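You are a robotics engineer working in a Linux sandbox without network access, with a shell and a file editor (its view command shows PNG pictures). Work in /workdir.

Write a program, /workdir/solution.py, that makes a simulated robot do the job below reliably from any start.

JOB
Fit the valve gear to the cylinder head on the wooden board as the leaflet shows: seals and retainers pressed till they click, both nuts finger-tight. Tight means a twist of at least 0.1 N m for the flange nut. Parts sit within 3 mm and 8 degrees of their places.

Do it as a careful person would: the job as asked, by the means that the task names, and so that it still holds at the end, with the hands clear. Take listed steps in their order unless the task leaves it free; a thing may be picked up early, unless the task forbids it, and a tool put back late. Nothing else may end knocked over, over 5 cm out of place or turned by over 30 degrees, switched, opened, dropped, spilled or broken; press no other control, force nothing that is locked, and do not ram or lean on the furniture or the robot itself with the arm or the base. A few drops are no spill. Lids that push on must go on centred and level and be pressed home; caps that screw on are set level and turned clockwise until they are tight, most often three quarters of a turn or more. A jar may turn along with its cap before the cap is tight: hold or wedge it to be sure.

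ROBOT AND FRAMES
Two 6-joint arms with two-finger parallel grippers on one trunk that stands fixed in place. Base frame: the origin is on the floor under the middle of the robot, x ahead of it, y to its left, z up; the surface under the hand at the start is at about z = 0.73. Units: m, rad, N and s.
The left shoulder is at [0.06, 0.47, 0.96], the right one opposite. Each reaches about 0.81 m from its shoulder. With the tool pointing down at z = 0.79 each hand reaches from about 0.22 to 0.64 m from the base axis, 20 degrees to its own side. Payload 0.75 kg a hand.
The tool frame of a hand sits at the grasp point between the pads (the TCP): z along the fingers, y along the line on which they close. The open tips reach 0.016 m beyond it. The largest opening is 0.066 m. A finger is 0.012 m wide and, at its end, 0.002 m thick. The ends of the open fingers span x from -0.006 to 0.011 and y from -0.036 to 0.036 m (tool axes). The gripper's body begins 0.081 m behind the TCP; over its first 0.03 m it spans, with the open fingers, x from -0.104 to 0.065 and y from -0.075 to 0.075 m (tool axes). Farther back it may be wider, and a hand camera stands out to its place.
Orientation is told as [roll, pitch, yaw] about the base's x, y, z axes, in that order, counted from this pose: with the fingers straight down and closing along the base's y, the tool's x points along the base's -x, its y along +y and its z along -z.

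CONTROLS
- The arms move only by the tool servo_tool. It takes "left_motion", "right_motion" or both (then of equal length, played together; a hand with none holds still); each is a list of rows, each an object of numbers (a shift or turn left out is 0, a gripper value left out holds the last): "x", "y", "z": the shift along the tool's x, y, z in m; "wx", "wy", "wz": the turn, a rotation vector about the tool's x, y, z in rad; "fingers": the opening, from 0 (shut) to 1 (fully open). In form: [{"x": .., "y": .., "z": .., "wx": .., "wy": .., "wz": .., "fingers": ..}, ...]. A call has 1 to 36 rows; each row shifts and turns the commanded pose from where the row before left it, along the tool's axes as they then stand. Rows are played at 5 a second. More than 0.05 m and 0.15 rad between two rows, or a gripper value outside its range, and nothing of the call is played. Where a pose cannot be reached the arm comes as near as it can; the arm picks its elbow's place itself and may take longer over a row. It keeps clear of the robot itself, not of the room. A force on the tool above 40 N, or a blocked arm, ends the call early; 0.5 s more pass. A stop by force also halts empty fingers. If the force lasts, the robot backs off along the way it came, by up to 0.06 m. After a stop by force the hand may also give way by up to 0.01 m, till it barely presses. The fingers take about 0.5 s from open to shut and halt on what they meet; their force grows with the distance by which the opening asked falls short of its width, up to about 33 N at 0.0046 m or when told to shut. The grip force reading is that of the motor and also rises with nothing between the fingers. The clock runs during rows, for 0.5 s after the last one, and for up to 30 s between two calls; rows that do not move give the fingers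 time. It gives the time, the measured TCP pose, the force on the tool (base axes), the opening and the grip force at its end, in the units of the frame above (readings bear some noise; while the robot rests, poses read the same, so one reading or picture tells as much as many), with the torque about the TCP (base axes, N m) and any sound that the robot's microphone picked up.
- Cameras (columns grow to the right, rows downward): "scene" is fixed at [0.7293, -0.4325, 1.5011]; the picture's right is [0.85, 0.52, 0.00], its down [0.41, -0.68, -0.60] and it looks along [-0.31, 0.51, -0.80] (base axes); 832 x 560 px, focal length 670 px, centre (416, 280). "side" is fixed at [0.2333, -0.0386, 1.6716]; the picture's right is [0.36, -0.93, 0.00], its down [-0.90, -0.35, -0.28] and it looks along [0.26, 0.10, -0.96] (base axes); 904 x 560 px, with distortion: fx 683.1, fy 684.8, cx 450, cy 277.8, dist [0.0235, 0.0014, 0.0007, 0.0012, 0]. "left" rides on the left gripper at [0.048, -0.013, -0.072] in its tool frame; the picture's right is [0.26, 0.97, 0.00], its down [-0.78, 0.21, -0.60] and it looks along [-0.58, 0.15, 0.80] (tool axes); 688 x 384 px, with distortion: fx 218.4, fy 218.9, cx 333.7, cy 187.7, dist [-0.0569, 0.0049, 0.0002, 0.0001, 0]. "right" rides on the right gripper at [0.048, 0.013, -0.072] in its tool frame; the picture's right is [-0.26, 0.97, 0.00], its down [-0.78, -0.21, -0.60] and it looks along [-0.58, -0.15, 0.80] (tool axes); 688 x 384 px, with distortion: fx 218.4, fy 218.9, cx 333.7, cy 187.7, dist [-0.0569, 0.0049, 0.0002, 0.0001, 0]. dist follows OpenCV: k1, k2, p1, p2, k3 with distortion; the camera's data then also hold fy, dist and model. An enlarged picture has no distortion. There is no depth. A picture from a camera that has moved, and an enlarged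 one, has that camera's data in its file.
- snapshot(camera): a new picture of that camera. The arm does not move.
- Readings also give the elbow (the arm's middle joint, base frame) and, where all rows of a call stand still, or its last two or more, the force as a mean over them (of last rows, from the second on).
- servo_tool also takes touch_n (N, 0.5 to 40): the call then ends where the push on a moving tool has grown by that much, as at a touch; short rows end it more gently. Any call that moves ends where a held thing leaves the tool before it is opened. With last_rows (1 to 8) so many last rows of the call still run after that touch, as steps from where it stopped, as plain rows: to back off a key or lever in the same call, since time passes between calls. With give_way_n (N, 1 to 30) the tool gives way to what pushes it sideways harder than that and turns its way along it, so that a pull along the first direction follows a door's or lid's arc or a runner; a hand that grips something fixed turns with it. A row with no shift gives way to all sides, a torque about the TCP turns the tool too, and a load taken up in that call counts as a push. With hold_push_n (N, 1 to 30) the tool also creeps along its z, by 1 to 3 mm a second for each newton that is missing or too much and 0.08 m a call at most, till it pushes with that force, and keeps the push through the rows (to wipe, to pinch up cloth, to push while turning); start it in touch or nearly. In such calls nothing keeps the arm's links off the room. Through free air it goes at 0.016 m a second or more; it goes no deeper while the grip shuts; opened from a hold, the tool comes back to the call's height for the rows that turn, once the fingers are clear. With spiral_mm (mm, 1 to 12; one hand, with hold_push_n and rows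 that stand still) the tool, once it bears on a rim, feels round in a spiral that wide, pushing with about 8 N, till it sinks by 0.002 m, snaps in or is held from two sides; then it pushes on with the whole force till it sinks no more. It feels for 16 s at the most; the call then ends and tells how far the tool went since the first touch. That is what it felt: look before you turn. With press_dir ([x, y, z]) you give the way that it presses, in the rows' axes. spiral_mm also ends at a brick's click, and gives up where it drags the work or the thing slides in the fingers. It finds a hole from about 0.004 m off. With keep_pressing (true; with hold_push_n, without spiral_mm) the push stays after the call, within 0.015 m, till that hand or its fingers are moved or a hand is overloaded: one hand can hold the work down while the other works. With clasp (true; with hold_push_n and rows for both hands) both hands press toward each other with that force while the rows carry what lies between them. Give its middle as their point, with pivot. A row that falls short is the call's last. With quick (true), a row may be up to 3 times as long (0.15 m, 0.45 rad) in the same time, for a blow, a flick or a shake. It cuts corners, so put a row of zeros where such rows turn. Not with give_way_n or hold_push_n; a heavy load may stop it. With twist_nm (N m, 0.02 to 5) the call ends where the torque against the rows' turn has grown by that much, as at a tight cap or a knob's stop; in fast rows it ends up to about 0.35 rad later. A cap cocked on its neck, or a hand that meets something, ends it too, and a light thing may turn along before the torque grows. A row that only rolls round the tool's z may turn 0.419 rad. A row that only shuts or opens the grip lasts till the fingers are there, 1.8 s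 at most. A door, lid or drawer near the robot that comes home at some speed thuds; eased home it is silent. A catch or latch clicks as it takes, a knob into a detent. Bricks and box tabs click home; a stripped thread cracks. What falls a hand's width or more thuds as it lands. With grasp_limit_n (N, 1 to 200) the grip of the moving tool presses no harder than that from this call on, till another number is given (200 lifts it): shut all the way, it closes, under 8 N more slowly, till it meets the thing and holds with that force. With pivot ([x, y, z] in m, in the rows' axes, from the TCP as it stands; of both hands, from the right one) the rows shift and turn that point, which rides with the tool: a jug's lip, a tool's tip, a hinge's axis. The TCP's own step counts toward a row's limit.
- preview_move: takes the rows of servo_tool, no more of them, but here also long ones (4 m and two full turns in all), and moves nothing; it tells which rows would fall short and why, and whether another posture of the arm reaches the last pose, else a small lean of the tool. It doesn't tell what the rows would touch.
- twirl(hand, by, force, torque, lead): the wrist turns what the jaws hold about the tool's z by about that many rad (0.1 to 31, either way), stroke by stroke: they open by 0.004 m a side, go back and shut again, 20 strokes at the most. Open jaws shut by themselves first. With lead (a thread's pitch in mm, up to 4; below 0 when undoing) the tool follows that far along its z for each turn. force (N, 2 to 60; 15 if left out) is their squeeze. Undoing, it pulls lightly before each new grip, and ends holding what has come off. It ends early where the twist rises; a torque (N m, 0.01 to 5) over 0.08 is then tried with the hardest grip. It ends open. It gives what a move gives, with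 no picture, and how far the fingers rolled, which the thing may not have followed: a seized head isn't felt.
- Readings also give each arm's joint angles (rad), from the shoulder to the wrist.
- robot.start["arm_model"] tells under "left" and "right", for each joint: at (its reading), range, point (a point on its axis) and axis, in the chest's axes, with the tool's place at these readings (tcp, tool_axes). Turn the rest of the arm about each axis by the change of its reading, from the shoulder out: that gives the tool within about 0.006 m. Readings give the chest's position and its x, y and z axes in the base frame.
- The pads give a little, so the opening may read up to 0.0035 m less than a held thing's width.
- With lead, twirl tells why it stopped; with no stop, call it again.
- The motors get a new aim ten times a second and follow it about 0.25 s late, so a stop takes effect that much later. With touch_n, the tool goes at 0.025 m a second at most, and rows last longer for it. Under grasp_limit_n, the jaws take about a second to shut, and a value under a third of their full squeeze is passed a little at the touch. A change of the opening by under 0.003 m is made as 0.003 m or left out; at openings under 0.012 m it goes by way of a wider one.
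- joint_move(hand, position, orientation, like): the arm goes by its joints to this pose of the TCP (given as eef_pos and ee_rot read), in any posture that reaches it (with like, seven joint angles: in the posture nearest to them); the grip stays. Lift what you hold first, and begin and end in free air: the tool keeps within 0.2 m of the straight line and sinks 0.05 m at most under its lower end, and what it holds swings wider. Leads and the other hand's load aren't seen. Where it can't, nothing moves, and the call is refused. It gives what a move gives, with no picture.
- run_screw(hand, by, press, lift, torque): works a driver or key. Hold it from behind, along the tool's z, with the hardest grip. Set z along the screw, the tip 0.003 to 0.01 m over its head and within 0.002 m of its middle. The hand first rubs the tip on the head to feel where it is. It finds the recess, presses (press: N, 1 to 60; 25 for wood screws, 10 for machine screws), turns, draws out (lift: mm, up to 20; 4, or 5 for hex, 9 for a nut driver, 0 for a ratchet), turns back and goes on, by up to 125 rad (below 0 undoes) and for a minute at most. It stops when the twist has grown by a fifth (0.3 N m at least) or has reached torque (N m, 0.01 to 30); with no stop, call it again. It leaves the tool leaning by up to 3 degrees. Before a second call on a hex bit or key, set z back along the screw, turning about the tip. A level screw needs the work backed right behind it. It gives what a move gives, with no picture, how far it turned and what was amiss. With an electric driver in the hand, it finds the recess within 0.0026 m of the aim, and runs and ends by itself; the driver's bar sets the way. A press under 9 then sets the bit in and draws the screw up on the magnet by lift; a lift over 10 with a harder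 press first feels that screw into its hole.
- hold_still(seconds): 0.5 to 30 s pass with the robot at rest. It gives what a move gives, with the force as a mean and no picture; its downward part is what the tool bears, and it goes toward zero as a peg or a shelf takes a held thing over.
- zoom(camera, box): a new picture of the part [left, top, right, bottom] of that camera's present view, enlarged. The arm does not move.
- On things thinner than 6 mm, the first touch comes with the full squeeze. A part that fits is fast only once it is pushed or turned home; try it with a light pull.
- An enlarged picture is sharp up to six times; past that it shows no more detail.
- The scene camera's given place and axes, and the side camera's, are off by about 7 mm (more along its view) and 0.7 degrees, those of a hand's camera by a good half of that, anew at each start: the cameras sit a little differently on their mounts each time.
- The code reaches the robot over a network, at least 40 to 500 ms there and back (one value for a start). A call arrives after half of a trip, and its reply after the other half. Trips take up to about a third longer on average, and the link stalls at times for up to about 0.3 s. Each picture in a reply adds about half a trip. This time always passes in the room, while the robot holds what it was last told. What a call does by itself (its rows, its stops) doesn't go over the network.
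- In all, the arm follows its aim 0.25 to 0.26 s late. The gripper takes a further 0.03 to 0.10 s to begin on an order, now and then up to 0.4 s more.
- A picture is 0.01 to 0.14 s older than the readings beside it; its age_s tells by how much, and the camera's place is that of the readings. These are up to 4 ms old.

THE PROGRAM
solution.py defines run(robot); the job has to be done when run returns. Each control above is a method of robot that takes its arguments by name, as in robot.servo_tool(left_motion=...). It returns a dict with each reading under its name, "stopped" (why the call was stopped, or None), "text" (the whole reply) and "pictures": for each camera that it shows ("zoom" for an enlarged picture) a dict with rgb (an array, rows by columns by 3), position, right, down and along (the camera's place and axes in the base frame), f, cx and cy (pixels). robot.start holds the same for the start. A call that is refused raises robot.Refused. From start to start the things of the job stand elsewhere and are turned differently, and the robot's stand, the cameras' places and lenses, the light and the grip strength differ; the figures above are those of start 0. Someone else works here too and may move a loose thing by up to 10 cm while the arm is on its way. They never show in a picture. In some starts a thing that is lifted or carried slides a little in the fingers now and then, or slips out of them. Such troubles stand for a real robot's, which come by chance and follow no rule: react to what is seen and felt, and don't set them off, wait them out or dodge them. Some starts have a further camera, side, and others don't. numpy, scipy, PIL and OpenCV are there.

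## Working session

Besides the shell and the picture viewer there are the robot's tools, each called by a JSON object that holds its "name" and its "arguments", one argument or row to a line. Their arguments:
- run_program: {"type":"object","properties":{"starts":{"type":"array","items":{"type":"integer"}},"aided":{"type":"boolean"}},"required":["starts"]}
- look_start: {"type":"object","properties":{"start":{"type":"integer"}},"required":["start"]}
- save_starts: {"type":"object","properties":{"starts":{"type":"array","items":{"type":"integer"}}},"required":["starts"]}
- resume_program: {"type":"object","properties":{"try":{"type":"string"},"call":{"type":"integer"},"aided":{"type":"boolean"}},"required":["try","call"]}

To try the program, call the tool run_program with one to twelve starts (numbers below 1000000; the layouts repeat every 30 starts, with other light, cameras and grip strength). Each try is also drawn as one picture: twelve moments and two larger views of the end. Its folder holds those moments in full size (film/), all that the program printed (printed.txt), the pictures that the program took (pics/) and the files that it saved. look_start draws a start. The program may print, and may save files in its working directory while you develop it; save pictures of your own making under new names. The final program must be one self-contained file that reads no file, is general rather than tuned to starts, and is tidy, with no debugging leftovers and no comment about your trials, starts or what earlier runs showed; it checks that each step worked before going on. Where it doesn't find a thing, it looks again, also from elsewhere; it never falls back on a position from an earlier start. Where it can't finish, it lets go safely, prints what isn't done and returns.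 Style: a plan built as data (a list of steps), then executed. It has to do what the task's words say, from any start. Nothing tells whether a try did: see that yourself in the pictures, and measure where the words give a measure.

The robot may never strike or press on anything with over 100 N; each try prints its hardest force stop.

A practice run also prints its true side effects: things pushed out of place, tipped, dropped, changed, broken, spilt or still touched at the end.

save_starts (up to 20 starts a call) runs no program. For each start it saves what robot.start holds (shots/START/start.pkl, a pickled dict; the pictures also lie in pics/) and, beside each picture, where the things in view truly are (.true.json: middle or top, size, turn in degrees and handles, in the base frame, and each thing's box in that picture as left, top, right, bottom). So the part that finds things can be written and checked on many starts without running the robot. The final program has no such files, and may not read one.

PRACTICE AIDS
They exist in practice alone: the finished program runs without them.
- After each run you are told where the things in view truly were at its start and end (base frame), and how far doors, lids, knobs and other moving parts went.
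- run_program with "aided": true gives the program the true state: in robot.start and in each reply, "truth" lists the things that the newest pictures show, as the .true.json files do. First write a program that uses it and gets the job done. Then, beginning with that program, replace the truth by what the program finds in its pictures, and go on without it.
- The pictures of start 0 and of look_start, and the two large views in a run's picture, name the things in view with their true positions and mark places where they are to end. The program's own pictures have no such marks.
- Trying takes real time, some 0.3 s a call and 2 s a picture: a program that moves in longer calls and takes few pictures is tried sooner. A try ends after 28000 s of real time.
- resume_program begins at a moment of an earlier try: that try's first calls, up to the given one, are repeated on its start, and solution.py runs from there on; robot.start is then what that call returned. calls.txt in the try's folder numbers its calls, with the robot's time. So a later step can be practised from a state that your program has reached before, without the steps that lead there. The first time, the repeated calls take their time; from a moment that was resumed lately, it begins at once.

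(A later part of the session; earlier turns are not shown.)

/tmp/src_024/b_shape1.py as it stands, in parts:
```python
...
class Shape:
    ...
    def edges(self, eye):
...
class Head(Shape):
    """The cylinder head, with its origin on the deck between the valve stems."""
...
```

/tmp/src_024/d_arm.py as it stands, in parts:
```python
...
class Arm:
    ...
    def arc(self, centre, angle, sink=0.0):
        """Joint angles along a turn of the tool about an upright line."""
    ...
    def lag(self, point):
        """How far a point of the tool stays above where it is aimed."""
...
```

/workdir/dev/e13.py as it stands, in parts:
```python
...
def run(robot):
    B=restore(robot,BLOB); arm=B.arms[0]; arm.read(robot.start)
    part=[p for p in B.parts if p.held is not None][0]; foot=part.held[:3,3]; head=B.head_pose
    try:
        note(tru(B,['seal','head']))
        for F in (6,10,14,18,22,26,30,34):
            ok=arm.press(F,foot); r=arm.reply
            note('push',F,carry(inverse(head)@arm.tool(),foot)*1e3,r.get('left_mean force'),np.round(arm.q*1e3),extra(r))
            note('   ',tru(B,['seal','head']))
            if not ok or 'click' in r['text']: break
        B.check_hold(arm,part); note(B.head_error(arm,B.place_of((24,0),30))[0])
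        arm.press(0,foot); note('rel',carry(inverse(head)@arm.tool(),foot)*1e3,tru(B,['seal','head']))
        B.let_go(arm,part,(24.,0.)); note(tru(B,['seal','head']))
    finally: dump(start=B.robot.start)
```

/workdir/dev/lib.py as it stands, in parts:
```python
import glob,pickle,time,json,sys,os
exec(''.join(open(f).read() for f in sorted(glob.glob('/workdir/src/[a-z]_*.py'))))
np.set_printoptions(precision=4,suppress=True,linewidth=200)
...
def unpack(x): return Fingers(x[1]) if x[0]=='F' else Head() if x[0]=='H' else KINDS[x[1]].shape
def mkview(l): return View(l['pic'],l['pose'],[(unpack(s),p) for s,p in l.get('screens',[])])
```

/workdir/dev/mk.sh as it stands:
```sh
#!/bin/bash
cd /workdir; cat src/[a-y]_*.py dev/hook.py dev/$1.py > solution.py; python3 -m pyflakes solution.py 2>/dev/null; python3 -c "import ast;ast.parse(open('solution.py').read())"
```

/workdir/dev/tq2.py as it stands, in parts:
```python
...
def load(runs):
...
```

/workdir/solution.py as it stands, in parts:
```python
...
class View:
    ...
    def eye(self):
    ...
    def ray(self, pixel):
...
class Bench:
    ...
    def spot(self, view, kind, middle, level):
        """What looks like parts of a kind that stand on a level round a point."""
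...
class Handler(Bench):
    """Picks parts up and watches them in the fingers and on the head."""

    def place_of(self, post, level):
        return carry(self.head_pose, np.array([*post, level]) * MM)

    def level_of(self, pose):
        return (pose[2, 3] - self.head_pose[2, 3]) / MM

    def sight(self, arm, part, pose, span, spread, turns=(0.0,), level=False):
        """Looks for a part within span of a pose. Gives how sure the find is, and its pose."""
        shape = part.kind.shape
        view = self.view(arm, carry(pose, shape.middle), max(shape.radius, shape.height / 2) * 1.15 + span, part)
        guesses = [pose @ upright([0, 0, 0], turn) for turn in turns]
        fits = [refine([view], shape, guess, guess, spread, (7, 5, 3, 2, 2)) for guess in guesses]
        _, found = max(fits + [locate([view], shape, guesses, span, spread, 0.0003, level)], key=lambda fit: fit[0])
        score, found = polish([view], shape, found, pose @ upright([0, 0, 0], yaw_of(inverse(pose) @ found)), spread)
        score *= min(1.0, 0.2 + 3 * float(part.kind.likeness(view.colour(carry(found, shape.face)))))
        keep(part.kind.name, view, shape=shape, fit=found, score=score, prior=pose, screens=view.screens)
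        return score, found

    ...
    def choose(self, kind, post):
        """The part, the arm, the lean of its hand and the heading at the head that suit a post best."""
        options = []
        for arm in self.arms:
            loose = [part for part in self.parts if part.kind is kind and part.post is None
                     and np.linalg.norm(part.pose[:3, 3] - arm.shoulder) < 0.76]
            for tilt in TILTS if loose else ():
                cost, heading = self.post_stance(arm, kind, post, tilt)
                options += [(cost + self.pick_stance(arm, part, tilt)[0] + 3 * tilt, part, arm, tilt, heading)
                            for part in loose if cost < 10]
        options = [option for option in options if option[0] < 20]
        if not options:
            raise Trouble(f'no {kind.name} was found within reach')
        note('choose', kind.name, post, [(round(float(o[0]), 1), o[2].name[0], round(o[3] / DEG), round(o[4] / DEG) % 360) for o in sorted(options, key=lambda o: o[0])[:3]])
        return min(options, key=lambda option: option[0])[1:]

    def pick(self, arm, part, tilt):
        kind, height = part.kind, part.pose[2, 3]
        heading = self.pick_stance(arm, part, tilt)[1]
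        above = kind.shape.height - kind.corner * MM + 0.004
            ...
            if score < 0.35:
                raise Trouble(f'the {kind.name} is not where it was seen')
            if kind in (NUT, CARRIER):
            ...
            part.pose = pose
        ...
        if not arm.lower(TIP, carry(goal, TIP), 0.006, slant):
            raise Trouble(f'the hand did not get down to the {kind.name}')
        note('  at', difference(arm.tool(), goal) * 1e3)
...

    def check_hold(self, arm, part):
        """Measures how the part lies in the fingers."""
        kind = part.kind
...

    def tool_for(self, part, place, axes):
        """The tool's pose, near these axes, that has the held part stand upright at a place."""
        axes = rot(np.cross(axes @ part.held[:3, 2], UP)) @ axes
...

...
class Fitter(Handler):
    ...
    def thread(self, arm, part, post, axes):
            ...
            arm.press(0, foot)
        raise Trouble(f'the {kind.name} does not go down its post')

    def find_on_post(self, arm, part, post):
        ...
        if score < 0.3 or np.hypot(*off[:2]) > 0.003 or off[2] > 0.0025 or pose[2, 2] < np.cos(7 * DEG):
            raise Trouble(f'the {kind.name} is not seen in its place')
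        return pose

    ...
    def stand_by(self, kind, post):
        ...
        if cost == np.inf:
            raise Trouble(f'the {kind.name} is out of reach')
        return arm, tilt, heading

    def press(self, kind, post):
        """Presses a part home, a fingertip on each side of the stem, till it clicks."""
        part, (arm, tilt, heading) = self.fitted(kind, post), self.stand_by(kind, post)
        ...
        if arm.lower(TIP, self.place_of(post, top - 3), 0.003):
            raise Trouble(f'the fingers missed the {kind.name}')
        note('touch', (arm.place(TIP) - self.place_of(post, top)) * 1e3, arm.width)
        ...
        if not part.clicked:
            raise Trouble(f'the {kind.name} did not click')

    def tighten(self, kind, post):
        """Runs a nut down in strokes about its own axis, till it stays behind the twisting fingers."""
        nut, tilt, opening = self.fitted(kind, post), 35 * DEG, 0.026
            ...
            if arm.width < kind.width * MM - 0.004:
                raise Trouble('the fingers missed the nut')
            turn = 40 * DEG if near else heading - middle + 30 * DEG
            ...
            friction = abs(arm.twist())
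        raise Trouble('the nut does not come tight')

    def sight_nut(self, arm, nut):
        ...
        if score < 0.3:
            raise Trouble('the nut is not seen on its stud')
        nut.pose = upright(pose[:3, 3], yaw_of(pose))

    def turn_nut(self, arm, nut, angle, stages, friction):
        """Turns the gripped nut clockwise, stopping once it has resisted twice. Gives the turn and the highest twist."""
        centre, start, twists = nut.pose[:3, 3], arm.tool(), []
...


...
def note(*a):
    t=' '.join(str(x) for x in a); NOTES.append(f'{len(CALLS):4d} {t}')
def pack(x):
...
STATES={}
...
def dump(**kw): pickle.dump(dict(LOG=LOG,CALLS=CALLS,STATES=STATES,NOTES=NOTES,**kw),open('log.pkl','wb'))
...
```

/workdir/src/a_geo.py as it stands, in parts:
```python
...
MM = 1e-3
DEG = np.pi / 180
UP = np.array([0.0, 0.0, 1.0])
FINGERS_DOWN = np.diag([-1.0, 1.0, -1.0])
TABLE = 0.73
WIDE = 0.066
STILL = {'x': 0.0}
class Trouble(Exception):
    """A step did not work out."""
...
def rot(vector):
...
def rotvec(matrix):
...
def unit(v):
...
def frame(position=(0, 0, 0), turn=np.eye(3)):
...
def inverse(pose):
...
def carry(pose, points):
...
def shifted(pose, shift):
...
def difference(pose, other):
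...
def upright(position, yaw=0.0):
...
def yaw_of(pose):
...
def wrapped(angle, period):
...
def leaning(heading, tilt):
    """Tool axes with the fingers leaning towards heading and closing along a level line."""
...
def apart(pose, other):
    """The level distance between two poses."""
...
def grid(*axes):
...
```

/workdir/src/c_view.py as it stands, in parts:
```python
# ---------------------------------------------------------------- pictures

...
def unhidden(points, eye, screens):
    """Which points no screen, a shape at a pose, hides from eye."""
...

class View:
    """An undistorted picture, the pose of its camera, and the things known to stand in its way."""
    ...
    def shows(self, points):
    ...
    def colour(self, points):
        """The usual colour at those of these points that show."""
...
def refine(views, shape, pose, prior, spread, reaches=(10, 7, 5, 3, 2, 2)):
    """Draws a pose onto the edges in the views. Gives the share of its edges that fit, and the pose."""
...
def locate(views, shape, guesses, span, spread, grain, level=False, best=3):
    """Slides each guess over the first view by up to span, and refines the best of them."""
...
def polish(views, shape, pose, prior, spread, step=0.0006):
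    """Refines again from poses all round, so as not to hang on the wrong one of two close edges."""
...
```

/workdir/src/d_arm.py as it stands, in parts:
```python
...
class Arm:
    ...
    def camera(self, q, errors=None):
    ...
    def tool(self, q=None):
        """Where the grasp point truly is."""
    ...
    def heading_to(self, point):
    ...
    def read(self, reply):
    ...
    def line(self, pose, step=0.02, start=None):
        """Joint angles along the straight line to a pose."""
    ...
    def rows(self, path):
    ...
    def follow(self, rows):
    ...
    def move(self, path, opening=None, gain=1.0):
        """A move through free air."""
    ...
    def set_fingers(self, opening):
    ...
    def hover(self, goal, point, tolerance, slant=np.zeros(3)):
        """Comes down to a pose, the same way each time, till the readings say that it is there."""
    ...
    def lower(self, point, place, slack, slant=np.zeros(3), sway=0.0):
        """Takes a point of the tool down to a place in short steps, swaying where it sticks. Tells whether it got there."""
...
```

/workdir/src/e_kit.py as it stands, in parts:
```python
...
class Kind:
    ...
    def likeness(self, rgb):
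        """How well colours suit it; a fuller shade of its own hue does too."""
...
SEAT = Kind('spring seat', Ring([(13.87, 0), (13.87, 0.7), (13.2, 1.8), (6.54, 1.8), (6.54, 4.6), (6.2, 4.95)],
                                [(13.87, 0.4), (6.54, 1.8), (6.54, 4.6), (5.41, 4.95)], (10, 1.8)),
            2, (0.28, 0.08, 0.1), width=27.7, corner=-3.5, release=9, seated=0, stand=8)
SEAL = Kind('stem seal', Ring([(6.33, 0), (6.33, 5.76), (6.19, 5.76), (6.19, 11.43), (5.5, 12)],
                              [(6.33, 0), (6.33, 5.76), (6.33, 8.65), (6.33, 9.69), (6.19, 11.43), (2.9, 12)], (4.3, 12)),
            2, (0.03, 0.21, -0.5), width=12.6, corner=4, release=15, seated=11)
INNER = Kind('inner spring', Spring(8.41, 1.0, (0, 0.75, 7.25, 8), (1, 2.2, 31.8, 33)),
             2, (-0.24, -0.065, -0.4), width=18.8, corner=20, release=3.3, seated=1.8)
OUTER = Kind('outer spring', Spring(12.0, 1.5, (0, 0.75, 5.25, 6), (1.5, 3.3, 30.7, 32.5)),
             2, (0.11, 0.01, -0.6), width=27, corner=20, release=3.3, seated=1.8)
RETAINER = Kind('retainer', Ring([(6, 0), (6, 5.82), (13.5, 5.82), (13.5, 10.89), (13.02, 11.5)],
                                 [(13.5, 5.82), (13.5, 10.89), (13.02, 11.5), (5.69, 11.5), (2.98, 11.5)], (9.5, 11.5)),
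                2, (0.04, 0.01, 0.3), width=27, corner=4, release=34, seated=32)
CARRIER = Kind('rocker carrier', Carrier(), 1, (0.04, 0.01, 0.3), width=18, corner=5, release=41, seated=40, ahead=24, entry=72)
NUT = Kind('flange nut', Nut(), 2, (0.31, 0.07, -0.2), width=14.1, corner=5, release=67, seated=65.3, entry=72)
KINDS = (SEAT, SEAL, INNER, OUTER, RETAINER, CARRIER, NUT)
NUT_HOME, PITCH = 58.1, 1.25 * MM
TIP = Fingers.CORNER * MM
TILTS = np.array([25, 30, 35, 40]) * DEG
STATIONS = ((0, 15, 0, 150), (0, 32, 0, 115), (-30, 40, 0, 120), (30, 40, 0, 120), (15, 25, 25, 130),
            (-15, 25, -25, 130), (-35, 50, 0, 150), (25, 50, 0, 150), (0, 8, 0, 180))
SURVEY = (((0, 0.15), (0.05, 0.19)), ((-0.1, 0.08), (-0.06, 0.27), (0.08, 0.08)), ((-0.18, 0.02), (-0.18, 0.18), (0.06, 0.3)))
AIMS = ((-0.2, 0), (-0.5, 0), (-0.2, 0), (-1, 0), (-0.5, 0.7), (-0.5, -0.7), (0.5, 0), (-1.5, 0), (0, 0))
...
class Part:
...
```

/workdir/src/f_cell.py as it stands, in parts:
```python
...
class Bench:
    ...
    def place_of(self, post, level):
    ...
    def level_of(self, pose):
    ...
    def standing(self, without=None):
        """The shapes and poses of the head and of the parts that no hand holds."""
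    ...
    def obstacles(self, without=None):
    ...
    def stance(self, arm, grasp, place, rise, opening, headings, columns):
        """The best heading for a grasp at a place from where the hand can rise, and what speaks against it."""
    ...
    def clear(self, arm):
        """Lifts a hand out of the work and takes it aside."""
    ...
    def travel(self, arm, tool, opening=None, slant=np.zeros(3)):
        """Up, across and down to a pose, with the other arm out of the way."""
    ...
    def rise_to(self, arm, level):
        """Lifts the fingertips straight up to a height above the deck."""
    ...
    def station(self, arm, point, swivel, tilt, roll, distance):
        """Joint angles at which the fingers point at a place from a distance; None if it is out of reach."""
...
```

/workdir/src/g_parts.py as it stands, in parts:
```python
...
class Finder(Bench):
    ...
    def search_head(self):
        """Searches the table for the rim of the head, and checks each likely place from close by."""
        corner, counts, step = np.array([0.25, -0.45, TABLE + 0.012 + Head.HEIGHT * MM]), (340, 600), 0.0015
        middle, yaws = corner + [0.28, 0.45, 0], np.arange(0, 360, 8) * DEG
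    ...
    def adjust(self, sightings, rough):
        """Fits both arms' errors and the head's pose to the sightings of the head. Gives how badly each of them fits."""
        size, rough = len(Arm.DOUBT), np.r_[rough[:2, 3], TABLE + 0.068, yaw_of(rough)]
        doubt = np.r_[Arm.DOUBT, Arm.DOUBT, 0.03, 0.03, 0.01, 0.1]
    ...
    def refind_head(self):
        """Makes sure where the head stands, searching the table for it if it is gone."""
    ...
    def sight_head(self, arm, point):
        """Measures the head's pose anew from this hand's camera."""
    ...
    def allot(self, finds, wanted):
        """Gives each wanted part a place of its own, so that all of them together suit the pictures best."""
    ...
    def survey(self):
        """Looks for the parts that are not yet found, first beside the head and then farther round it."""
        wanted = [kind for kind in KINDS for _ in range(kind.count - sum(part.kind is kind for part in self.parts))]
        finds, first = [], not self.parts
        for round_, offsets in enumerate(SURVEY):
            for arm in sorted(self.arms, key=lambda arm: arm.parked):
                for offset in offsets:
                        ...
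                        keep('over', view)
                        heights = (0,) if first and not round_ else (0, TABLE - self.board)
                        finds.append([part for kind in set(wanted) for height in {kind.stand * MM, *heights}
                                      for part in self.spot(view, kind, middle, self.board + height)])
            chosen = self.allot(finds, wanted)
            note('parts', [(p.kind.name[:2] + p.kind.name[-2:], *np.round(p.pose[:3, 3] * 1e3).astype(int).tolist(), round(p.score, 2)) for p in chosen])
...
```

```bash
cd /workdir && cat > src/h_work.py <<'E'
# ---------------------------------------------------------------- handling the parts

class Handler(Finder):
    """Picks parts up and watches them in the fingers and on the head."""

    def sight(self, arm, part, pose, span, spread, turns=(0.0,), level=False):
        """Looks for a part within span of a pose. Gives how sure the find is, and its pose."""
        shape = part.kind.shape
        view = self.view(arm, carry(pose, shape.middle), max(shape.radius, shape.height / 2) * 1.15 + span, part)
        guesses = [pose @ upright([0, 0, 0], turn) for turn in turns]
        fits = [refine([view], shape, guess, guess, spread, (7, 5, 3, 2, 2)) for guess in guesses]
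        _, found = max(fits + [locate([view], shape, guesses, span, spread, 0.0003, level)], key=sureness)
        score, found = polish([view], shape, found, pose @ upright([0, 0, 0], yaw_of(inverse(pose) @ found)), spread)
        score *= min(1.0, 0.2 + 3 * float(part.kind.likeness(view.colour(carry(found, shape.face)))))
        score *= min(1.0, 4 * share_seen(shape, found, view.eye, view.screens))
        keep(part.kind.name, view, shape=shape, fit=found, score=score, prior=pose, screens=view.screens)
        return score, found

    def headings(self, kind, yaw, keyed):
        period = kind.shape.period if keyed else 6 * DEG
        return yaw + np.arange(period / 2, 2 * np.pi, period)

    def pick_stance(self, arm, part, tilt):
        kind = part.kind
        return self.stance(arm, kind.grasp(tilt), part.pose[:3, 3], 0.04, kind.width * MM + 0.012,
                           self.headings(kind, yaw_of(part.pose), kind in (NUT, CARRIER)), self.obstacles(part))

    def post_stance(self, arm, kind, post, grasp):
        return self.stance(arm, grasp, self.place_of(post, kind.release), (kind.entry + 16 - kind.release) * MM,
                           kind.width * MM + 0.005, self.headings(kind, yaw_of(self.head_pose), kind is CARRIER),
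                           self.obstacles(self.fitted(kind, post)))

    def fitted(self, kind, post):
        return next((part for part in self.parts if part.kind is kind and part.post == post), None)

    def doubt(self, pose, arm, tilt):
        """What speaks against trying again in a way that has failed."""
        return sum(1 + (a is arm) * (0.5 + 1.5 * (t == tilt)) for p, a, t in self.setbacks if apart(p, pose) < 0.01)

    def choose(self, kind, post):
        """The loose part, the arm and the lean of its hand that suit a post best."""
        if sum(part.kind is kind for part in self.parts) < kind.count:
            self.survey()
        options = []
        for arm in self.arms:
            loose = [part for part in self.parts if part.kind is kind and part.post is None
                     and np.linalg.norm(part.pose[:3, 3] - arm.shoulder) < 0.8]
            for tilt in TILTS if loose else ():
                cost = self.post_stance(arm, kind, post, kind.grasp(tilt))[0] + 3 * tilt
                options += [(cost + self.pick_stance(arm, part, tilt)[0] + self.doubt(part.pose, arm, tilt), part, arm, tilt)
                            for part in loose if cost < 12]
        note('choose', kind.name, post, [(round(float(o[0]), 1), o[2].name[0], round(o[3] / DEG)) for o in sorted(options, key=lambda o: o[0])[:3]])
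        cost, part, arm, tilt = min(options, key=lambda option: option[0], default=(np.inf, None, None, None))
        if cost > 30:
            raise Trouble(f'no {kind.name} was found within reach')
        self.setbacks.append((part.pose, arm, tilt))
        return part, arm, tilt

    def stand_by(self, kind, post):
        """The arm, the lean of its hand and the heading that suit work on a part on its post best."""
        place, options = frame(self.place_of(post, 0)), []
        for arm in self.arms:
            for tilt in TILTS[1:]:
                cost, heading = self.post_stance(arm, kind, post, kind.grasp(tilt))
                options.append((cost + 3 * tilt + arm.parked + self.doubt(place, arm, tilt), arm, tilt, heading))
        cost, arm, tilt, heading = min(options, key=lambda option: option[0])
        if cost > 30:
            raise Trouble(f'the {kind.name} is out of reach')
        self.setbacks.append((place, arm, tilt))
        return arm, tilt, heading

    def pick(self, arm, part, tilt):
        """Comes down on a loose part along the fingers, measuring where it stands on the way, and lifts it."""
        kind, height = part.kind, part.pose[2, 3]
        heading = self.pick_stance(arm, part, tilt)[1]
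        above = kind.shape.height - kind.corner * MM + 0.004
        slant = rot(UP * heading) @ [-0.8 * np.tan(tilt), 0, 0]
        self.travel(arm, upright(part.pose[:3, 3] + (UP + slant) * (above + 0.015), heading) @ kind.grasp(tilt),
                    kind.width * MM + 0.012, slant)
        for span, turns in ((0.008, kind.turns), (0.003, (0.0,))):
            prior = upright(np.r_[part.pose[:2, 3], height], yaw_of(part.pose))
            score, pose = self.sight(arm, part, prior, span, [0.004, 0.004, 0.0007, 0.005, 0.005, 0.2], turns, True)
            note('see', round(score, 2), difference(pose, prior) * 1e3)
            if score < 0.33:
                self.parts.remove(part)
                raise Trouble(f'the {kind.name} is not where it was seen')
            if kind in (NUT, CARRIER):
                heading += wrapped(yaw_of(pose) - yaw_of(part.pose), kind.shape.period)
            part.pose = pose
            goal = upright(pose[:3, 3], heading) @ kind.grasp(tilt)
            arm.hover(shifted(goal, (UP + slant) * above), TIP, 0.0012, slant)
        if not arm.lower(TIP, carry(goal, TIP), 0.006, slant):
            self.parts.remove(part)
            raise Trouble(f'the hand did not get down to the {kind.name}')
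        note('  at', difference(arm.tool(), goal) * 1e3)
        part.source, part.clicks = upright(part.pose[:3, 3], heading), self.link.clicks
        self.grip(arm, part)
        arm.move(arm.line(shifted(arm.tool(arm.aim), UP * 0.02), 0.004))

    def regrip(self, part):
        """Takes hold of a part that hangs on its post. Gives the arm."""
        kind = part.kind
        arm, tilt, heading = self.stand_by(kind, part.post)
        above = UP * (kind.shape.height - kind.corner * MM + 0.005)
        self.travel(arm, upright(part.pose[:3, 3] + above, heading) @ kind.grasp(tilt), kind.width * MM + 0.008)
        self.sight_head(arm, part.pose[:3, 3])
        goal = upright(part.pose[:3, 3], heading) @ kind.grasp(tilt)
        arm.hover(shifted(goal, above), TIP, 0.001)
        arm.lower(TIP, carry(goal, TIP), 0.006)
        self.grip(arm, part)
        return arm

    def grip(self, arm, part):
        arm.set_fingers(0)
        arm.load, part.held = part, inverse(arm.tool()) @ part.pose
        self.check_hold(arm)

    def holds(self, arm):
        return abs(arm.width - arm.load.kind.width * MM + 0.001) < 0.004

    def check_hold(self, arm):
        """Measures how the part lies in the fingers."""
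        part = arm.load
        if not self.holds(arm):
            raise Trouble(f'the {part.kind.name} is not in the fingers')
        score, pose = self.sight(arm, part, arm.tool() @ part.held, 0.003, [0.001] * 3 + [0.05] * 3)
        if score < 0.36:
            score, pose = max((score, pose), self.sight(arm, part, arm.tool() @ part.held, 0.008, [0.003] * 3 + [0.2] * 3), key=sureness)
        held = inverse(arm.tool()) @ pose
        note('hold', round(score, 2), arm.width, held[:3, 3] * 1e3, difference(held, part.held) * 1e3)
        if score > 0.27:
            part.held = held

    def let_go(self, arm):
        part, arm.load = arm.load, None
        part.pose, part.held = arm.tool() @ part.held, None
        arm.set_fingers(part.kind.width * MM + 0.006)

    def tool_for(self, part, place, axes):
        """The tool's pose, near these axes, that has the held part stand upright at a place."""
        axes = rot(np.cross(axes @ part.held[:3, 2], UP)) @ axes
        if part.kind is CARRIER and part.post is not None:
            axes = rot(UP * wrapped(yaw_of(self.head_pose) - yaw_of(axes @ part.held[:3, :3]), np.pi)) @ axes
        return frame(place - axes @ part.held[:3, 3], axes)

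    def put_back(self, arm):
        """Sets the held part down where it was taken from."""
        part = arm.load
        part.post, place, axes = None, part.source[:3, 3], leaning(yaw_of(part.source), 30 * DEG)
        self.travel(arm, self.tool_for(part, place + UP * 0.025, axes))
        self.check_hold(arm)
        arm.hover(self.tool_for(part, place + UP * 0.012, axes), part.held[:3, 3], 0.0007)
        arm.lower(part.held[:3, 3], place, 0.006, sway=0.002)
        self.let_go(arm)
        part.pose = upright(place, yaw_of(part.pose))

    def lookouts(self, part):
        """The arms and the joint angles from which most of a part on the head shows."""
        pose, options = upright(self.place_of(part.post, part.kind.seated), yaw_of(part.pose)), []
        for arm in self.arms:
            for swivel, tilt in grid(range(-45, 46, 15), (20, 35)):
                q = self.station(arm, pose[:3, 3], swivel, tilt, 0, (120 - part.kind.seated) / np.cos(tilt * DEG))
                if q is not None:
                    share = share_seen(part.kind.shape, pose, arm.camera(q)[:3, 3], self.standing(part))
                    options.append((share + 0.1 * (tilt > 30) - 0.15 * arm.parked, arm, q))
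        options.sort(key=lambda option: -option[0])
        return [(arm, q) for _, arm, q in options[:5:4]]

    def find_on_post(self, arm, part, level):
        """Looks for a part near a height on its post, and tells whether it is there."""
        prior = upright(self.place_of(part.post, level), yaw_of(part.pose))
        score, pose = self.sight(arm, part, prior, 0.005, [0.001, 0.001, 0.004, 0.05, 0.05, 0.3], part.kind.turns)
        note('on post', round(score, 2), (inverse(self.head_pose) @ pose)[:3, 3] * 1e3, rotvec(pose[:3, :3])[:2] * 1e3)
        return score * (apart(pose, prior) < 0.003), pose

    def is_seated(self, kind, pose):
        return self.level_of(pose) < kind.seated + 2.2 and pose[2, 2] > np.cos(7 * DEG)

    def inspect(self, part):
        """Looks along a part's post from where it shows best. Tells whether the part is seated; forgets it if it is not there."""
        kind, best = part.kind, (0.0, None)
        for arm, q in self.lookouts(part):
            self.travel(arm, arm.tool(q), WIDE)
            self.sight_head(arm, self.place_of(part.post, 30))
            for level in np.arange(NUT_HOME if kind is NUT else kind.seated, kind.entry + 3, 7):
                best = max(best, self.find_on_post(arm, part, level), key=sureness)
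                if best[0] > 0.45:
                    break
            if best[0] > 0.3:
                part.pose = best[1]
                return self.is_seated(kind, part.pose)
        self.parts.remove(part)
        return False

    def recover(self):
        """Empties the hands, takes them out of the work and makes sure of the head."""
        for arm in self.arms:
            if arm.load is not None:
                arm.set_fingers(0)
                if not self.holds(arm):
                    part = arm.load
                    self.let_go(arm)
                    if part.post is None:
                        self.parts.remove(part)
            elif not arm.parked:
                arm.set_fingers(arm.width + 0.008)
            if not arm.parked:
                arm.press(0, TIP)
            if arm.load is not None:
                self.put_back(arm)
        if self.board is not None:
            self.refind_head()


E
cat > src/i_fit.py <<'E'
class Fitter(Handler):
    """The work on the head."""

    def fit(self, kind, post):
        """Puts a part on its post, unless one sits there already."""
        part = self.fitted(kind, post)
        if part is not None and self.inspect(part):
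            return
        if part in self.parts:
            arm = self.regrip(part)
            axes, start = arm.tool()[:3, :3], self.level_of(part.pose) + 4
        else:
            part, arm, tilt = self.choose(kind, post)
            self.pick(arm, part, tilt)
            part.post = post
            axes, start = self.bring(arm), kind.entry + 4
        self.thread(arm, axes, start)
        self.let_go(arm)
        self.rise_to(arm, max(kind.seated + kind.shape.height / MM + 8, 35))
        self.sight_head(arm, self.place_of(post, 30))
        score, pose = self.find_on_post(arm, part, kind.seated)
        if score > 0.35 and self.is_seated(kind, pose):
            part.pose = pose
        elif not self.inspect(part):
            raise Trouble(f'the {kind.name} is not seen in its place')

    def bring(self, arm):
        """Takes the held part over its post. Gives the tool's axes that suit its way down, as it lies in the fingers."""
        part, axes = arm.load, None
        for _ in range(3):
            grasp = inverse(part.held)
            grasp = upright([0, 0, 0], np.arctan2(grasp[0, 1], grasp[1, 1])) @ grasp
            cost, heading = self.post_stance(arm, part.kind, part.post, grasp)
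            note('bring', round(cost, 1), round(heading / DEG) % 360)
            if cost > 12:
                raise Trouble(f'the {part.kind.name} lies badly in the fingers')
            axes, before = rot(UP * heading) @ grasp[:3, :3], part.held
            self.travel(arm, self.tool_for(part, self.place_of(part.post, part.kind.entry + 16), axes))
            self.check_hold(arm)
            if before[:3, 2] @ part.held[:3, 2] > np.cos(4 * DEG):
                break
        return axes

    def thread(self, arm, axes, start):
        """Lowers the held part along its post, lifting it and aiming anew where it sticks."""
        part, kind, post = arm.load, arm.load.kind, arm.load.post
        outward = unit((self.place_of(post, 0) - arm.shoulder) * [1, 1, 0])
        for ahead, aside in AIMS:
            self.sight_head(arm, self.place_of(post, kind.entry - 10))
            foot, aim = part.held[:3, 3], (ahead * outward + aside * np.cross(UP, outward)) * MM
            arm.hover(self.tool_for(part, self.place_of(post, start) + aim, axes), foot, 0.0007)
            done = arm.lower(foot, self.place_of(post, kind.release) + aim, 0.006, sway=0.002)
            self.check_hold(arm)
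            pose = arm.tool() @ part.held
            note('down', done, (inverse(self.head_pose) @ pose)[:3, 3] * 1e3, 'lag', round(arm.lag(foot) * 1e3, 1))
            if self.level_of(pose) < kind.release + 1.2:
                return
            start = min(self.level_of(pose), kind.entry) + 4
            arm.press(0, foot)
        raise Trouble(f'the {kind.name} does not go down its post')

    def press(self, kind, post):
        """Presses a part home, a fingertip on each side of the stem, till it clicks."""
        part, (arm, tilt, heading) = self.fitted(kind, post), self.stand_by(kind, post)
        axes, top = leaning(heading, tilt), self.level_of(part.pose) + kind.shape.height / MM
        self.travel(arm, frame(self.place_of(post, top + 16) - axes @ TIP, axes), 0.02)
        self.sight_head(arm, self.place_of(post, 30))
        arm.hover(frame(self.place_of(post, top + 5) - axes @ TIP, axes), TIP, 0.001)
        arm.set_fingers(0.0073 if kind is SEAL else 0.013)
        if arm.lower(TIP, self.place_of(post, top - 3), 0.003):
            raise Trouble(f'the fingers missed the {kind.name}')
        note('touch', (arm.place(TIP) - self.place_of(post, top)) * 1e3, arm.width)
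        for force in range(8, 45, 4):
            if not arm.press(force, TIP) or self.link.clicks > part.clicks:
                break
            note('press', force, (arm.place(TIP) - self.place_of(post, top)) * 1e3, arm.reply.get(arm.name + '_mean force'))
        note('pressed', force, (arm.place(TIP) - self.place_of(post, top)) * 1e3, arm.reply.get(arm.name + '_mean force'))
        arm.press(0, TIP)
        self.rise_to(arm, top + 10)
        arm.set_fingers(0.02)
        if self.link.clicks == part.clicks:
            raise Trouble(f'the {kind.name} did not click')

    def tighten(self, kind, post):
        """Runs a nut down in strokes about its own axis, till it stays behind the twisting fingers."""
        nut, tilt, opening = self.fitted(kind, post), 35 * DEG, 0.026
        arm = min(self.arms, key=lambda arm: np.linalg.norm(self.place_of(post, 0) - arm.shoulder))
        middle = arm.heading_to(self.place_of(post, 0))
        self.travel(arm, upright(nut.pose[:3, 3] + UP * 0.02, middle + 30 * DEG) @ kind.grasp(tilt), opening)
        friction, twist, near = 0.0, 0.0, False
        for stroke in range(70):
            if near or stroke % 3 == 0:
                expected = yaw_of(inverse(self.head_pose) @ nut.pose)
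                self.sight_nut(arm, nut)
                slipped = (yaw_of(inverse(self.head_pose) @ nut.pose) - expected + 10 * DEG) % kind.shape.period - 10 * DEG
                note('nut', stroke, round(self.level_of(nut.pose), 1), 'slipped', round(slipped / DEG), 'twist', round(twist, 2))
                if near and slipped > 10 * DEG and twist > 0.12:
                    return
                near = self.level_of(nut.pose) < NUT_HOME + 1.3
            heading = middle + 15 * DEG + wrapped(yaw_of(nut.pose) + 15 * DEG - middle, kind.shape.period)
            goal = upright(nut.pose[:3, 3], heading) @ kind.grasp(tilt)
            if stroke == 0:
                arm.hover(shifted(goal, UP * 0.011), TIP, 0.001)
                arm.lower(TIP, carry(goal, TIP), 0.005)
            arm.hover(goal, TIP, 0.0012)
            arm.set_fingers(0)
            if arm.width < kind.width * MM - 0.004:
                raise Trouble('the fingers missed the nut')
            turn = 40 * DEG if near else heading - middle + 30 * DEG
            turn, twist = self.turn_nut(arm, nut, turn, 4 if near else 1, friction)
            arm.set_fingers(opening)
            arm.move(arm.arc(nut.pose[:3, 3], kind.shape.period if not near else turn))
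            friction = abs(arm.twist())
        raise Trouble('the nut does not come tight')

    def sight_nut(self, arm, nut):
        self.sight_head(arm, nut.pose[:3, 3])
        prior = upright(self.place_of(nut.post, self.level_of(nut.pose)), yaw_of(nut.pose))
        score, pose = self.sight(arm, nut, prior, 0.003, [0.001, 0.001, 0.002, 0.02, 0.02, 0.3], NUT.turns)
        if score < 0.3:
            raise Trouble('the nut is not seen on its stud')
        nut.pose = upright(pose[:3, 3], yaw_of(pose))

    def turn_nut(self, arm, nut, angle, stages, friction):
        """Turns the gripped nut clockwise, stopping once it has resisted twice. Gives the turn and the highest twist."""
        centre, start, twists = nut.pose[:3, 3], arm.tool(), []
        while len(twists) < stages and sum(twist > 0.15 for twist in twists) < 2:
            arm.follow(arm.rows(arm.arc(centre, -angle / stages, 0.002 / stages)) + [STILL])
            twists.append(arm.twist() - friction)
        turn = -difference(arm.tool(), start)[5]
        note('turn', round(turn / DEG), np.array(twists) * 100, arm.width, (arm.tool() @ inverse(start) @ nut.pose - nut.pose)[:3, 3] * 1e3)
        nut.pose = upright(centre - UP * PITCH * turn / (2 * np.pi), yaw_of(nut.pose) - turn)
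        return turn, max(twists)

    def withdraw(self):
        """Takes both hands aside, empty."""
        for arm in self.arms:
            if arm.load is not None:
                self.put_back(arm)
            self.clear(arm)


E
cat > src/j_plan.py <<'E'
# ---------------------------------------------------------------- the plan

@dataclass(frozen=True)
class Step:
    title: str
    actions: tuple
    arguments: tuple = ()


def make_plan():
    """Getting ready, the leaflet's steps in their order, and clearing the hands."""
    plan = [Step('find the cylinder head', (Fitter.calibrate,)),
            Step('measure the left fingers', (Fitter.find_fingers,), (0,)),
            Step('measure the right fingers', (Fitter.find_fingers,), (1,))]
    put, click, screw = (Fitter.fit,), (Fitter.fit, Fitter.press), (Fitter.fit, Fitter.tighten)
    for kind, posts, actions in ((SEAT, Head.STEMS, put), (SEAL, Head.STEMS, click), (INNER, Head.STEMS, put),
                                 (OUTER, Head.STEMS, put), (RETAINER, Head.STEMS, click), (CARRIER, [(0.0, 0.0)], put),
                                 (NUT, Head.STUDS, screw)):
        plan += [Step(f'fit {kind.name} {number} of {kind.count}', actions, (kind, post))
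                 for number, post in enumerate(posts[::-1], 1)]
    return plan + [Step('take the hands clear', (Fitter.withdraw,))]


def carry_out(fitter, step):
    """Tries a step till it has worked, putting things in order after each failure. Tells whether it did."""
    fitter.setbacks = []
    for attempt in range(TRIES):
        try:
            if attempt:
                fitter.recover()
            for action in step.actions:
                action(fitter, *step.arguments)
            return True
        except Trouble as trouble:
            note('TROUBLE', trouble)
            print(f'{step.title}: {trouble}')
    return False


def run(robot):
    fitter, plan = Fitter(robot), make_plan()
    while plan and carry_out(fitter, plan[0]):
        plan.pop(0)
    if len(plan) > 1:
        carry_out(fitter, Step('let go', (Fitter.recover,)))
        if carry_out(fitter, plan[-1]):
            plan.pop()
    print('Not done: ' + ', '.join(step.title for step in plan) if plan else 'The valve gear is fitted.')
E
python3 - <<'E'
def sub(f,a,b,n=1):
    s=open('/workdir/src/'+f).read(); assert s.count(a)>=1,(f,a); open('/workdir/src/'+f,'w').write(s.replace(a,b) if n==0 else s.replace(a,b,n))
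sub('c_view.py','class View:','''def share_seen(shape, pose, eye, screens):
    return unhidden(carry(pose, shape.edges(carry(inverse(pose), eye))[0]), eye, screens).mean()


class View:''')
sub('e_kit.py','STATIONS = ','TRIES = 6\nSTATIONS = ')
E
cat > dev/hook.py <<'E'

import pickle, time, base64, zlib, traceback
np.set_printoptions(precision=1, suppress=True, linewidth=250)
LOG=[]; CALLS=[]; NOTES=[]; STATES={}
def note(*a):
    t=' '.join(str(x) for x in a); NOTES.append(f'{len(CALLS):4d} {t}')
def pack(x):
    if isinstance(x,Fingers): return ('F',x.opening*MM)
    if isinstance(x,Head): return ('H',)
    return ('K',[k.shape for k in KINDS].index(x))
def keep(tag,view,**kw):
    if 'shape' in kw: kw['shape']=pack(kw['shape'])
    kw['screens']=[(pack(s),p) for s,p in view.screens]
    jpg=cv2.imencode('.jpg',view.image.astype(np.uint8),[1,97,cv2.IMWRITE_JPEG_SAMPLING_FACTOR,cv2.IMWRITE_JPEG_SAMPLING_FACTOR_444])[1]
    LOG.append(dict(tag=tag,call=len(CALLS),pic=dict(jpg=jpg,f=view.f,cx=view.centre[0]+.5,cy=view.centre[1]+.5),pose=view.pose,**kw))
def mark(B,name):
    if B.board is not None:
        STATES[name]=dict(call=len(CALLS),head=B.head_pose.copy(),board=B.board,clicks=B.link.clicks,parts=[(KINDS.index(p.kind),p.pose,p.score,p.post,p.held,p.source,p.clicks) for p in B.parts],
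            arms=[{k:v for k,v in a.__dict__.items() if k not in('link','reply','load')} for a in B.arms])
    note('MARK',name)
class Spy:
    def __init__(s,robot,start=None): s.r=robot; s.start=start or robot.start; s.Refused=robot.Refused
    def __getattr__(s,n):
        def f(**kw):
            r=getattr(s.r,n)(**kw); CALLS.append((n,kw,{k:v for k,v in r.items() if k not in('pictures','text')}))
            if r.get('stopped'): note('STOP',r['stopped'])
            if r.get('heard'): note('HEARD',r['heard'])
            return r
        return f
def restore(robot,blob):
    st,start=pickle.loads(zlib.decompress(base64.b64decode(blob)))
    for p in start['pictures'].values(): p['rgb']=np.zeros(p['rgb'],np.uint8)
    B=Fitter(Spy(robot,start)); B.head_pose=st['head']; B.board=st['board']; B.link.clicks=st['clicks']; B.parts=[Part(KINDS[k],*r) for k,*r in st['parts']]
    for a,d in zip(B.arms,st['arms']): a.__dict__.update(d)
    CALLS.extend([None]*st['call'])
    for a in B.arms: a.read(robot.start)
    return B
E
cat > dev/e18.py <<'E'
def run(robot):
    if 'BLOB' in globals(): B=restore(robot,BLOB); first=int(STATE.split()[0])
    else: B=Fitter(Spy(robot)); first=0
    try:
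        for i,step in list(enumerate(make_plan()))[first:globals().get('LAST')]:
            mark(B,f'{i} {step.title}')
            if not carry_out(B,step):
                note('GAVE UP'); print('GAVE UP'); carry_out(B,make_plan()[-1]); break
        else: note('DONE'); print('DONE')
    except Exception: note(traceback.format_exc()); print(traceback.format_exc()[-600:])
    finally:
        pickle.dump(dict(LOG=LOG,CALLS=CALLS,STATES=STATES,NOTES=NOTES,start=B.link.start),open('log.pkl','wb')); open('notes.txt','w').write('\n'.join(NOTES))
E
python3 - <<'E'
s=open('/workdir/dev/lib.py').read()
s=s.replace("def mkview(l): return View(l['pic'],","def mkview(l): return View(dict(l['pic'],rgb=cv2.imdecode(l['pic']['jpg'],1)) if 'jpg' in l['pic'] else l['pic'],")
open('/workdir/dev/lib.py','w').write(s)
E
dev/mk.sh e18; df -h /workdir | tail -1; du -sh runs; python3 -m pyflakes --version
```

```text
/dev/vda        252G  2.9G   79G   4% /
1.3G	runs
python3.13: No module named pyflakes
```

```bash
cd /workdir && cat > dev/chk.py <<'E'
import ast,sys,builtins,dis,types,numpy,cv2
src=open(sys.argv[1]).read(); ns={'__name__':'__main__'}; code=compile(src,'s','exec'); exec(code,ns)
used=set()
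def walk(c):
    for i in dis.get_instructions(c):
        if i.opname in('LOAD_GLOBAL','LOAD_NAME'):
            used.add(i.argval)
            if i.opname=='LOAD_GLOBAL' and i.argval not in ns and not hasattr(builtins,i.argval) and i.argval not in('BLOB','STATE'): print('undefined',i.argval,c.co_name)
    for k in c.co_consts:
        if isinstance(k,types.CodeType): walk(k)
walk(code)
t=ast.parse(src); defs=set(); loads=set()
for n in ast.walk(t):
    if isinstance(n,ast.FunctionDef): defs.add(n.name)
    if isinstance(n,ast.Attribute): (defs if isinstance(n.ctx,ast.Store) else loads).add(n.attr)
    if isinstance(n,ast.ClassDef):
        for b in n.body:
            for m in ast.walk(b) if isinstance(b,(ast.Assign,ast.AnnAssign)) else ():
                if isinstance(m,ast.Name) and isinstance(m.ctx,ast.Store): defs.add(m.id)
for n in ast.walk(t):
    if isinstance(n,ast.Attribute) and isinstance(n.value,ast.Name) and n.value.id in('self','arm','part','kind','fitter','Fitter','view','shape','nut') and n.attr not in defs: print('attr?',n.value.id,n.attr,n.lineno)
if len(sys.argv)>2:
    print('unused globals',[k for k in ns if k not in used and not k.startswith('__')]); print('unused attrs',[d for d in defs if d not in loads and d not in used and not d.startswith('__')])
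E
cat > dev/mk.sh <<'E'
#!/bin/bash
cd /workdir; cat src/[a-y]_*.py dev/hook.py dev/$1.py > solution.py; python3 dev/chk.py solution.py $2
E
dev/mk.sh e18 u; cat > dev/t32.py <<'E'
from lib import *
for run in range(4):
    D=pickle.load(open(f'/workdir/runs/024_start{run}/log.pkl','rb'))
    st=D['STATES'][[k for k in D['STATES']][0]]
    class R: start=D['start']
    B=Fitter(R); B.head_pose=st['head']; B.board=st['board']; finds=[]
    for a,d in zip(B.arms,st['arms']): a.__dict__.update(d)
    for l in [l for l in D['LOG'] if l['tag']=='over'][2:6]:
        v=mkview(l); r=v.ray(v.size/2); mid=v.eye+r*(B.board-v.eye[2])/r[2]
        finds.append([p for k in KINDS for h in {k.stand*MM,0} for p in B.spot(v,k,mid,B.board+h)])
    ch=B.allot(finds,[k for k in KINDS for _ in range(k.count)])
    print([(p.kind.name[:2] + p.kind.name[-2:], *np.round(p.pose[:3, 3] * 1e3).astype(int).tolist(), round(p.score, 2)) for p in ch])
    B.parts=ch; p=ch[0]; p.post=Head.STEMS[1]; t=time.time(); print([(a.name,q) for a,q in B.lookouts(p)],time.time()-t)
E
cd dev; python3 t32.py
```

```text
unused globals ['run', 'time']
unused attrs ['run', 'field', 'misfits']
[('spat', 480, 121, 740, 0.65), ('spat', 478, -99, 740, 0.58), ('stal', 479, 171, 740, 0.41), ('inng', 535, -101, 740, 0.47), ('inng', 536, 123, 740, 0.53), ('oung', 536, 176, 740, 0.59), ('oung', 534, -154, 740, 0.48), ('reer', 597, 119, 740, 0.72), ('reer', 596, -98, 740, 0.65), ('roer', 592, -173, 740, 0.84), ('flut', 480, 216, 740, 0.56), ('flut', 477, -195, 740, 0.51)]
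[('left', array([ 0.8506,  0.5544,  1.3584, -0.3613,  0.6784,  0.5536])), ('left', array([ 1.001 ,  0.8168,  0.8832, -0.598 ,  1.1649,  1.1855]))] 0.2192990779876709
[('spat', 483, 131, 740, 0.47), ('spat', 486, -88, 740, 0.64), ('stal', 482, 181, 740, 0.56), ('stal', 486, -138, 740, 0.45), ('inng', 542, -90, 740, 0.52), ('inng', 539, 134, 740, 0.51), ('oung', 543, -143, 740, 0.57), ('oung', 539, 187, 740, 0.54), ('reer', 604, -85, 740, 0.73), ('reer', 600, 131, 740, 0.71), ('roer', 602, -161, 740, 0.9), ('flut', 482, 226, 740, 0.59), ('flut', 486, -184, 740, 0.46)]
[('left', array([ 0.4647,  0.8032,  0.9071,  0.6191,  1.1512, -1.1864])), ('left', array([ 0.7697,  0.8792,  0.6842, -0.0599,  1.2401,  0.3437]))] 0.24875307083129883
[('spat', 480, -99, 738, 0.65), ('spat', 481, 121, 738, 0.41), ('inng', 536, -102, 738, 0.54), ('inng', 538, 122, 738, 0.51), ('oung', 536, -155, 738, 0.58), ('oung', 537, 176, 738, 0.52), ('reer', 599, 119, 738, 0.69), ('reer', 597, -98, 738, 0.75), ('roer', 594, -173, 738, 0.89), ('flut', 479, -195, 738, 0.49), ('flut', 481, 216, 738, 0.44)]
[('left', array([ 0.4983,  0.8253,  0.874 ,  0.516 ,  1.1795, -1.2245])), ('left', array([ 1.0062,  0.8279,  0.869 , -0.6164,  1.1817,  1.165 ]))] 0.23058724403381348
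[('spat', 488, -98, 740, 0.69), ('spat', 490, 122, 740, 0.58), ('stal', 486, -149, 740, 0.55), ('stal', 489, 172, 740, 0.49), ('inng', 546, 123, 740, 0.58), ('inng', 544, -101, 740, 0.56), ('oung', 546, 177, 740, 0.6), ('oung', 544, -155, 740, 0.58), ('reer', 606, -98, 740, 0.8), ('reer', 607, 119, 740, 0.73), ('roer', 602, -174, 740, 0.92), ('flut', 490, 217, 740, 0.42), ('flut', 486, -194, 740, 0.54)]
[('left', array([ 0.4854,  0.8646,  0.807 ,  0.5215,  1.2468, -1.1826])), ('left', array([ 0.7877,  0.8272,  0.7976, -0.1552,  1.2454,  0.3278]))] 0.4021139144897461
```

```bash
cd /workdir && python3 - <<'E'
def sub(f,a,b,n=1):
    s=open('/workdir/src/'+f).read(); assert s.count(a)>=1,(f,a); open('/workdir/src/'+f,'w').write(s.replace(a,b) if n==0 else s.replace(a,b,n))
sub('g_parts.py','''        finds, first = [], not self.parts
        for round_, offsets in enumerate(SURVEY):
''','''        finds = []
        for offsets in SURVEY:
''')
sub('g_parts.py','''                        heights = (0,) if first and not round_ else (0, TABLE - self.board)
                        finds.append([part for kind in set(wanted) for height in {kind.stand * MM, *heights}
                                      for part in self.spot(view, kind, middle, self.board + height)])
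''','''                        finds.append([part for kind in KINDS if kind in wanted
                                      for part in self.spot(view, kind, middle, self.board + kind.stand * MM)])
''')
sub('h_work.py','''        for span, turns in ((0.008, kind.turns), (0.003, (0.0,))):
            prior = upright(np.r_[part.pose[:2, 3], height], yaw_of(part.pose))
            score, pose = self.sight(arm, part, prior, span, [0.004, 0.004, 0.0007, 0.005, 0.005, 0.2], turns, True)
            note('see', round(score, 2), difference(pose, prior) * 1e3)
''','''        heights = sorted({self.board + kind.stand * MM, self.board, self.board - BOARD}, reverse=True)
        for span, turns in ((0.01, kind.turns), (0.003, (0.0,))):
            best = (0.0, None, None)
            for height in heights:
                prior = upright(np.r_[part.pose[:2, 3], height], yaw_of(part.pose))
                score, pose = self.sight(arm, part, prior, span, [0.004, 0.004, 0.0007, 0.005, 0.005, 0.2], turns, True)
                note('see', round(score, 2), round((height - self.board) * 1e3), difference(pose, prior) * 1e3)
                best = max(best, (score, pose, [height]), key=sureness)
                if score > 0.55:
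                    break
            score, pose, heights = best
''')
sub('h_work.py',"        kind, height = part.kind, part.pose[2, 3]\n","        kind = part.kind\n")
sub('a_geo.py','TABLE = 0.73\n','TABLE, BOARD = 0.73, 0.012\n')
sub('g_parts.py','TABLE + 0.012 + Head.HEIGHT * MM','TABLE + BOARD + Head.HEIGHT * MM')
sub('g_parts.py','TABLE + 0.068','TABLE + BOARD + Head.HEIGHT * MM')
E
dev/mk.sh e18
```

```text
(no output)
```

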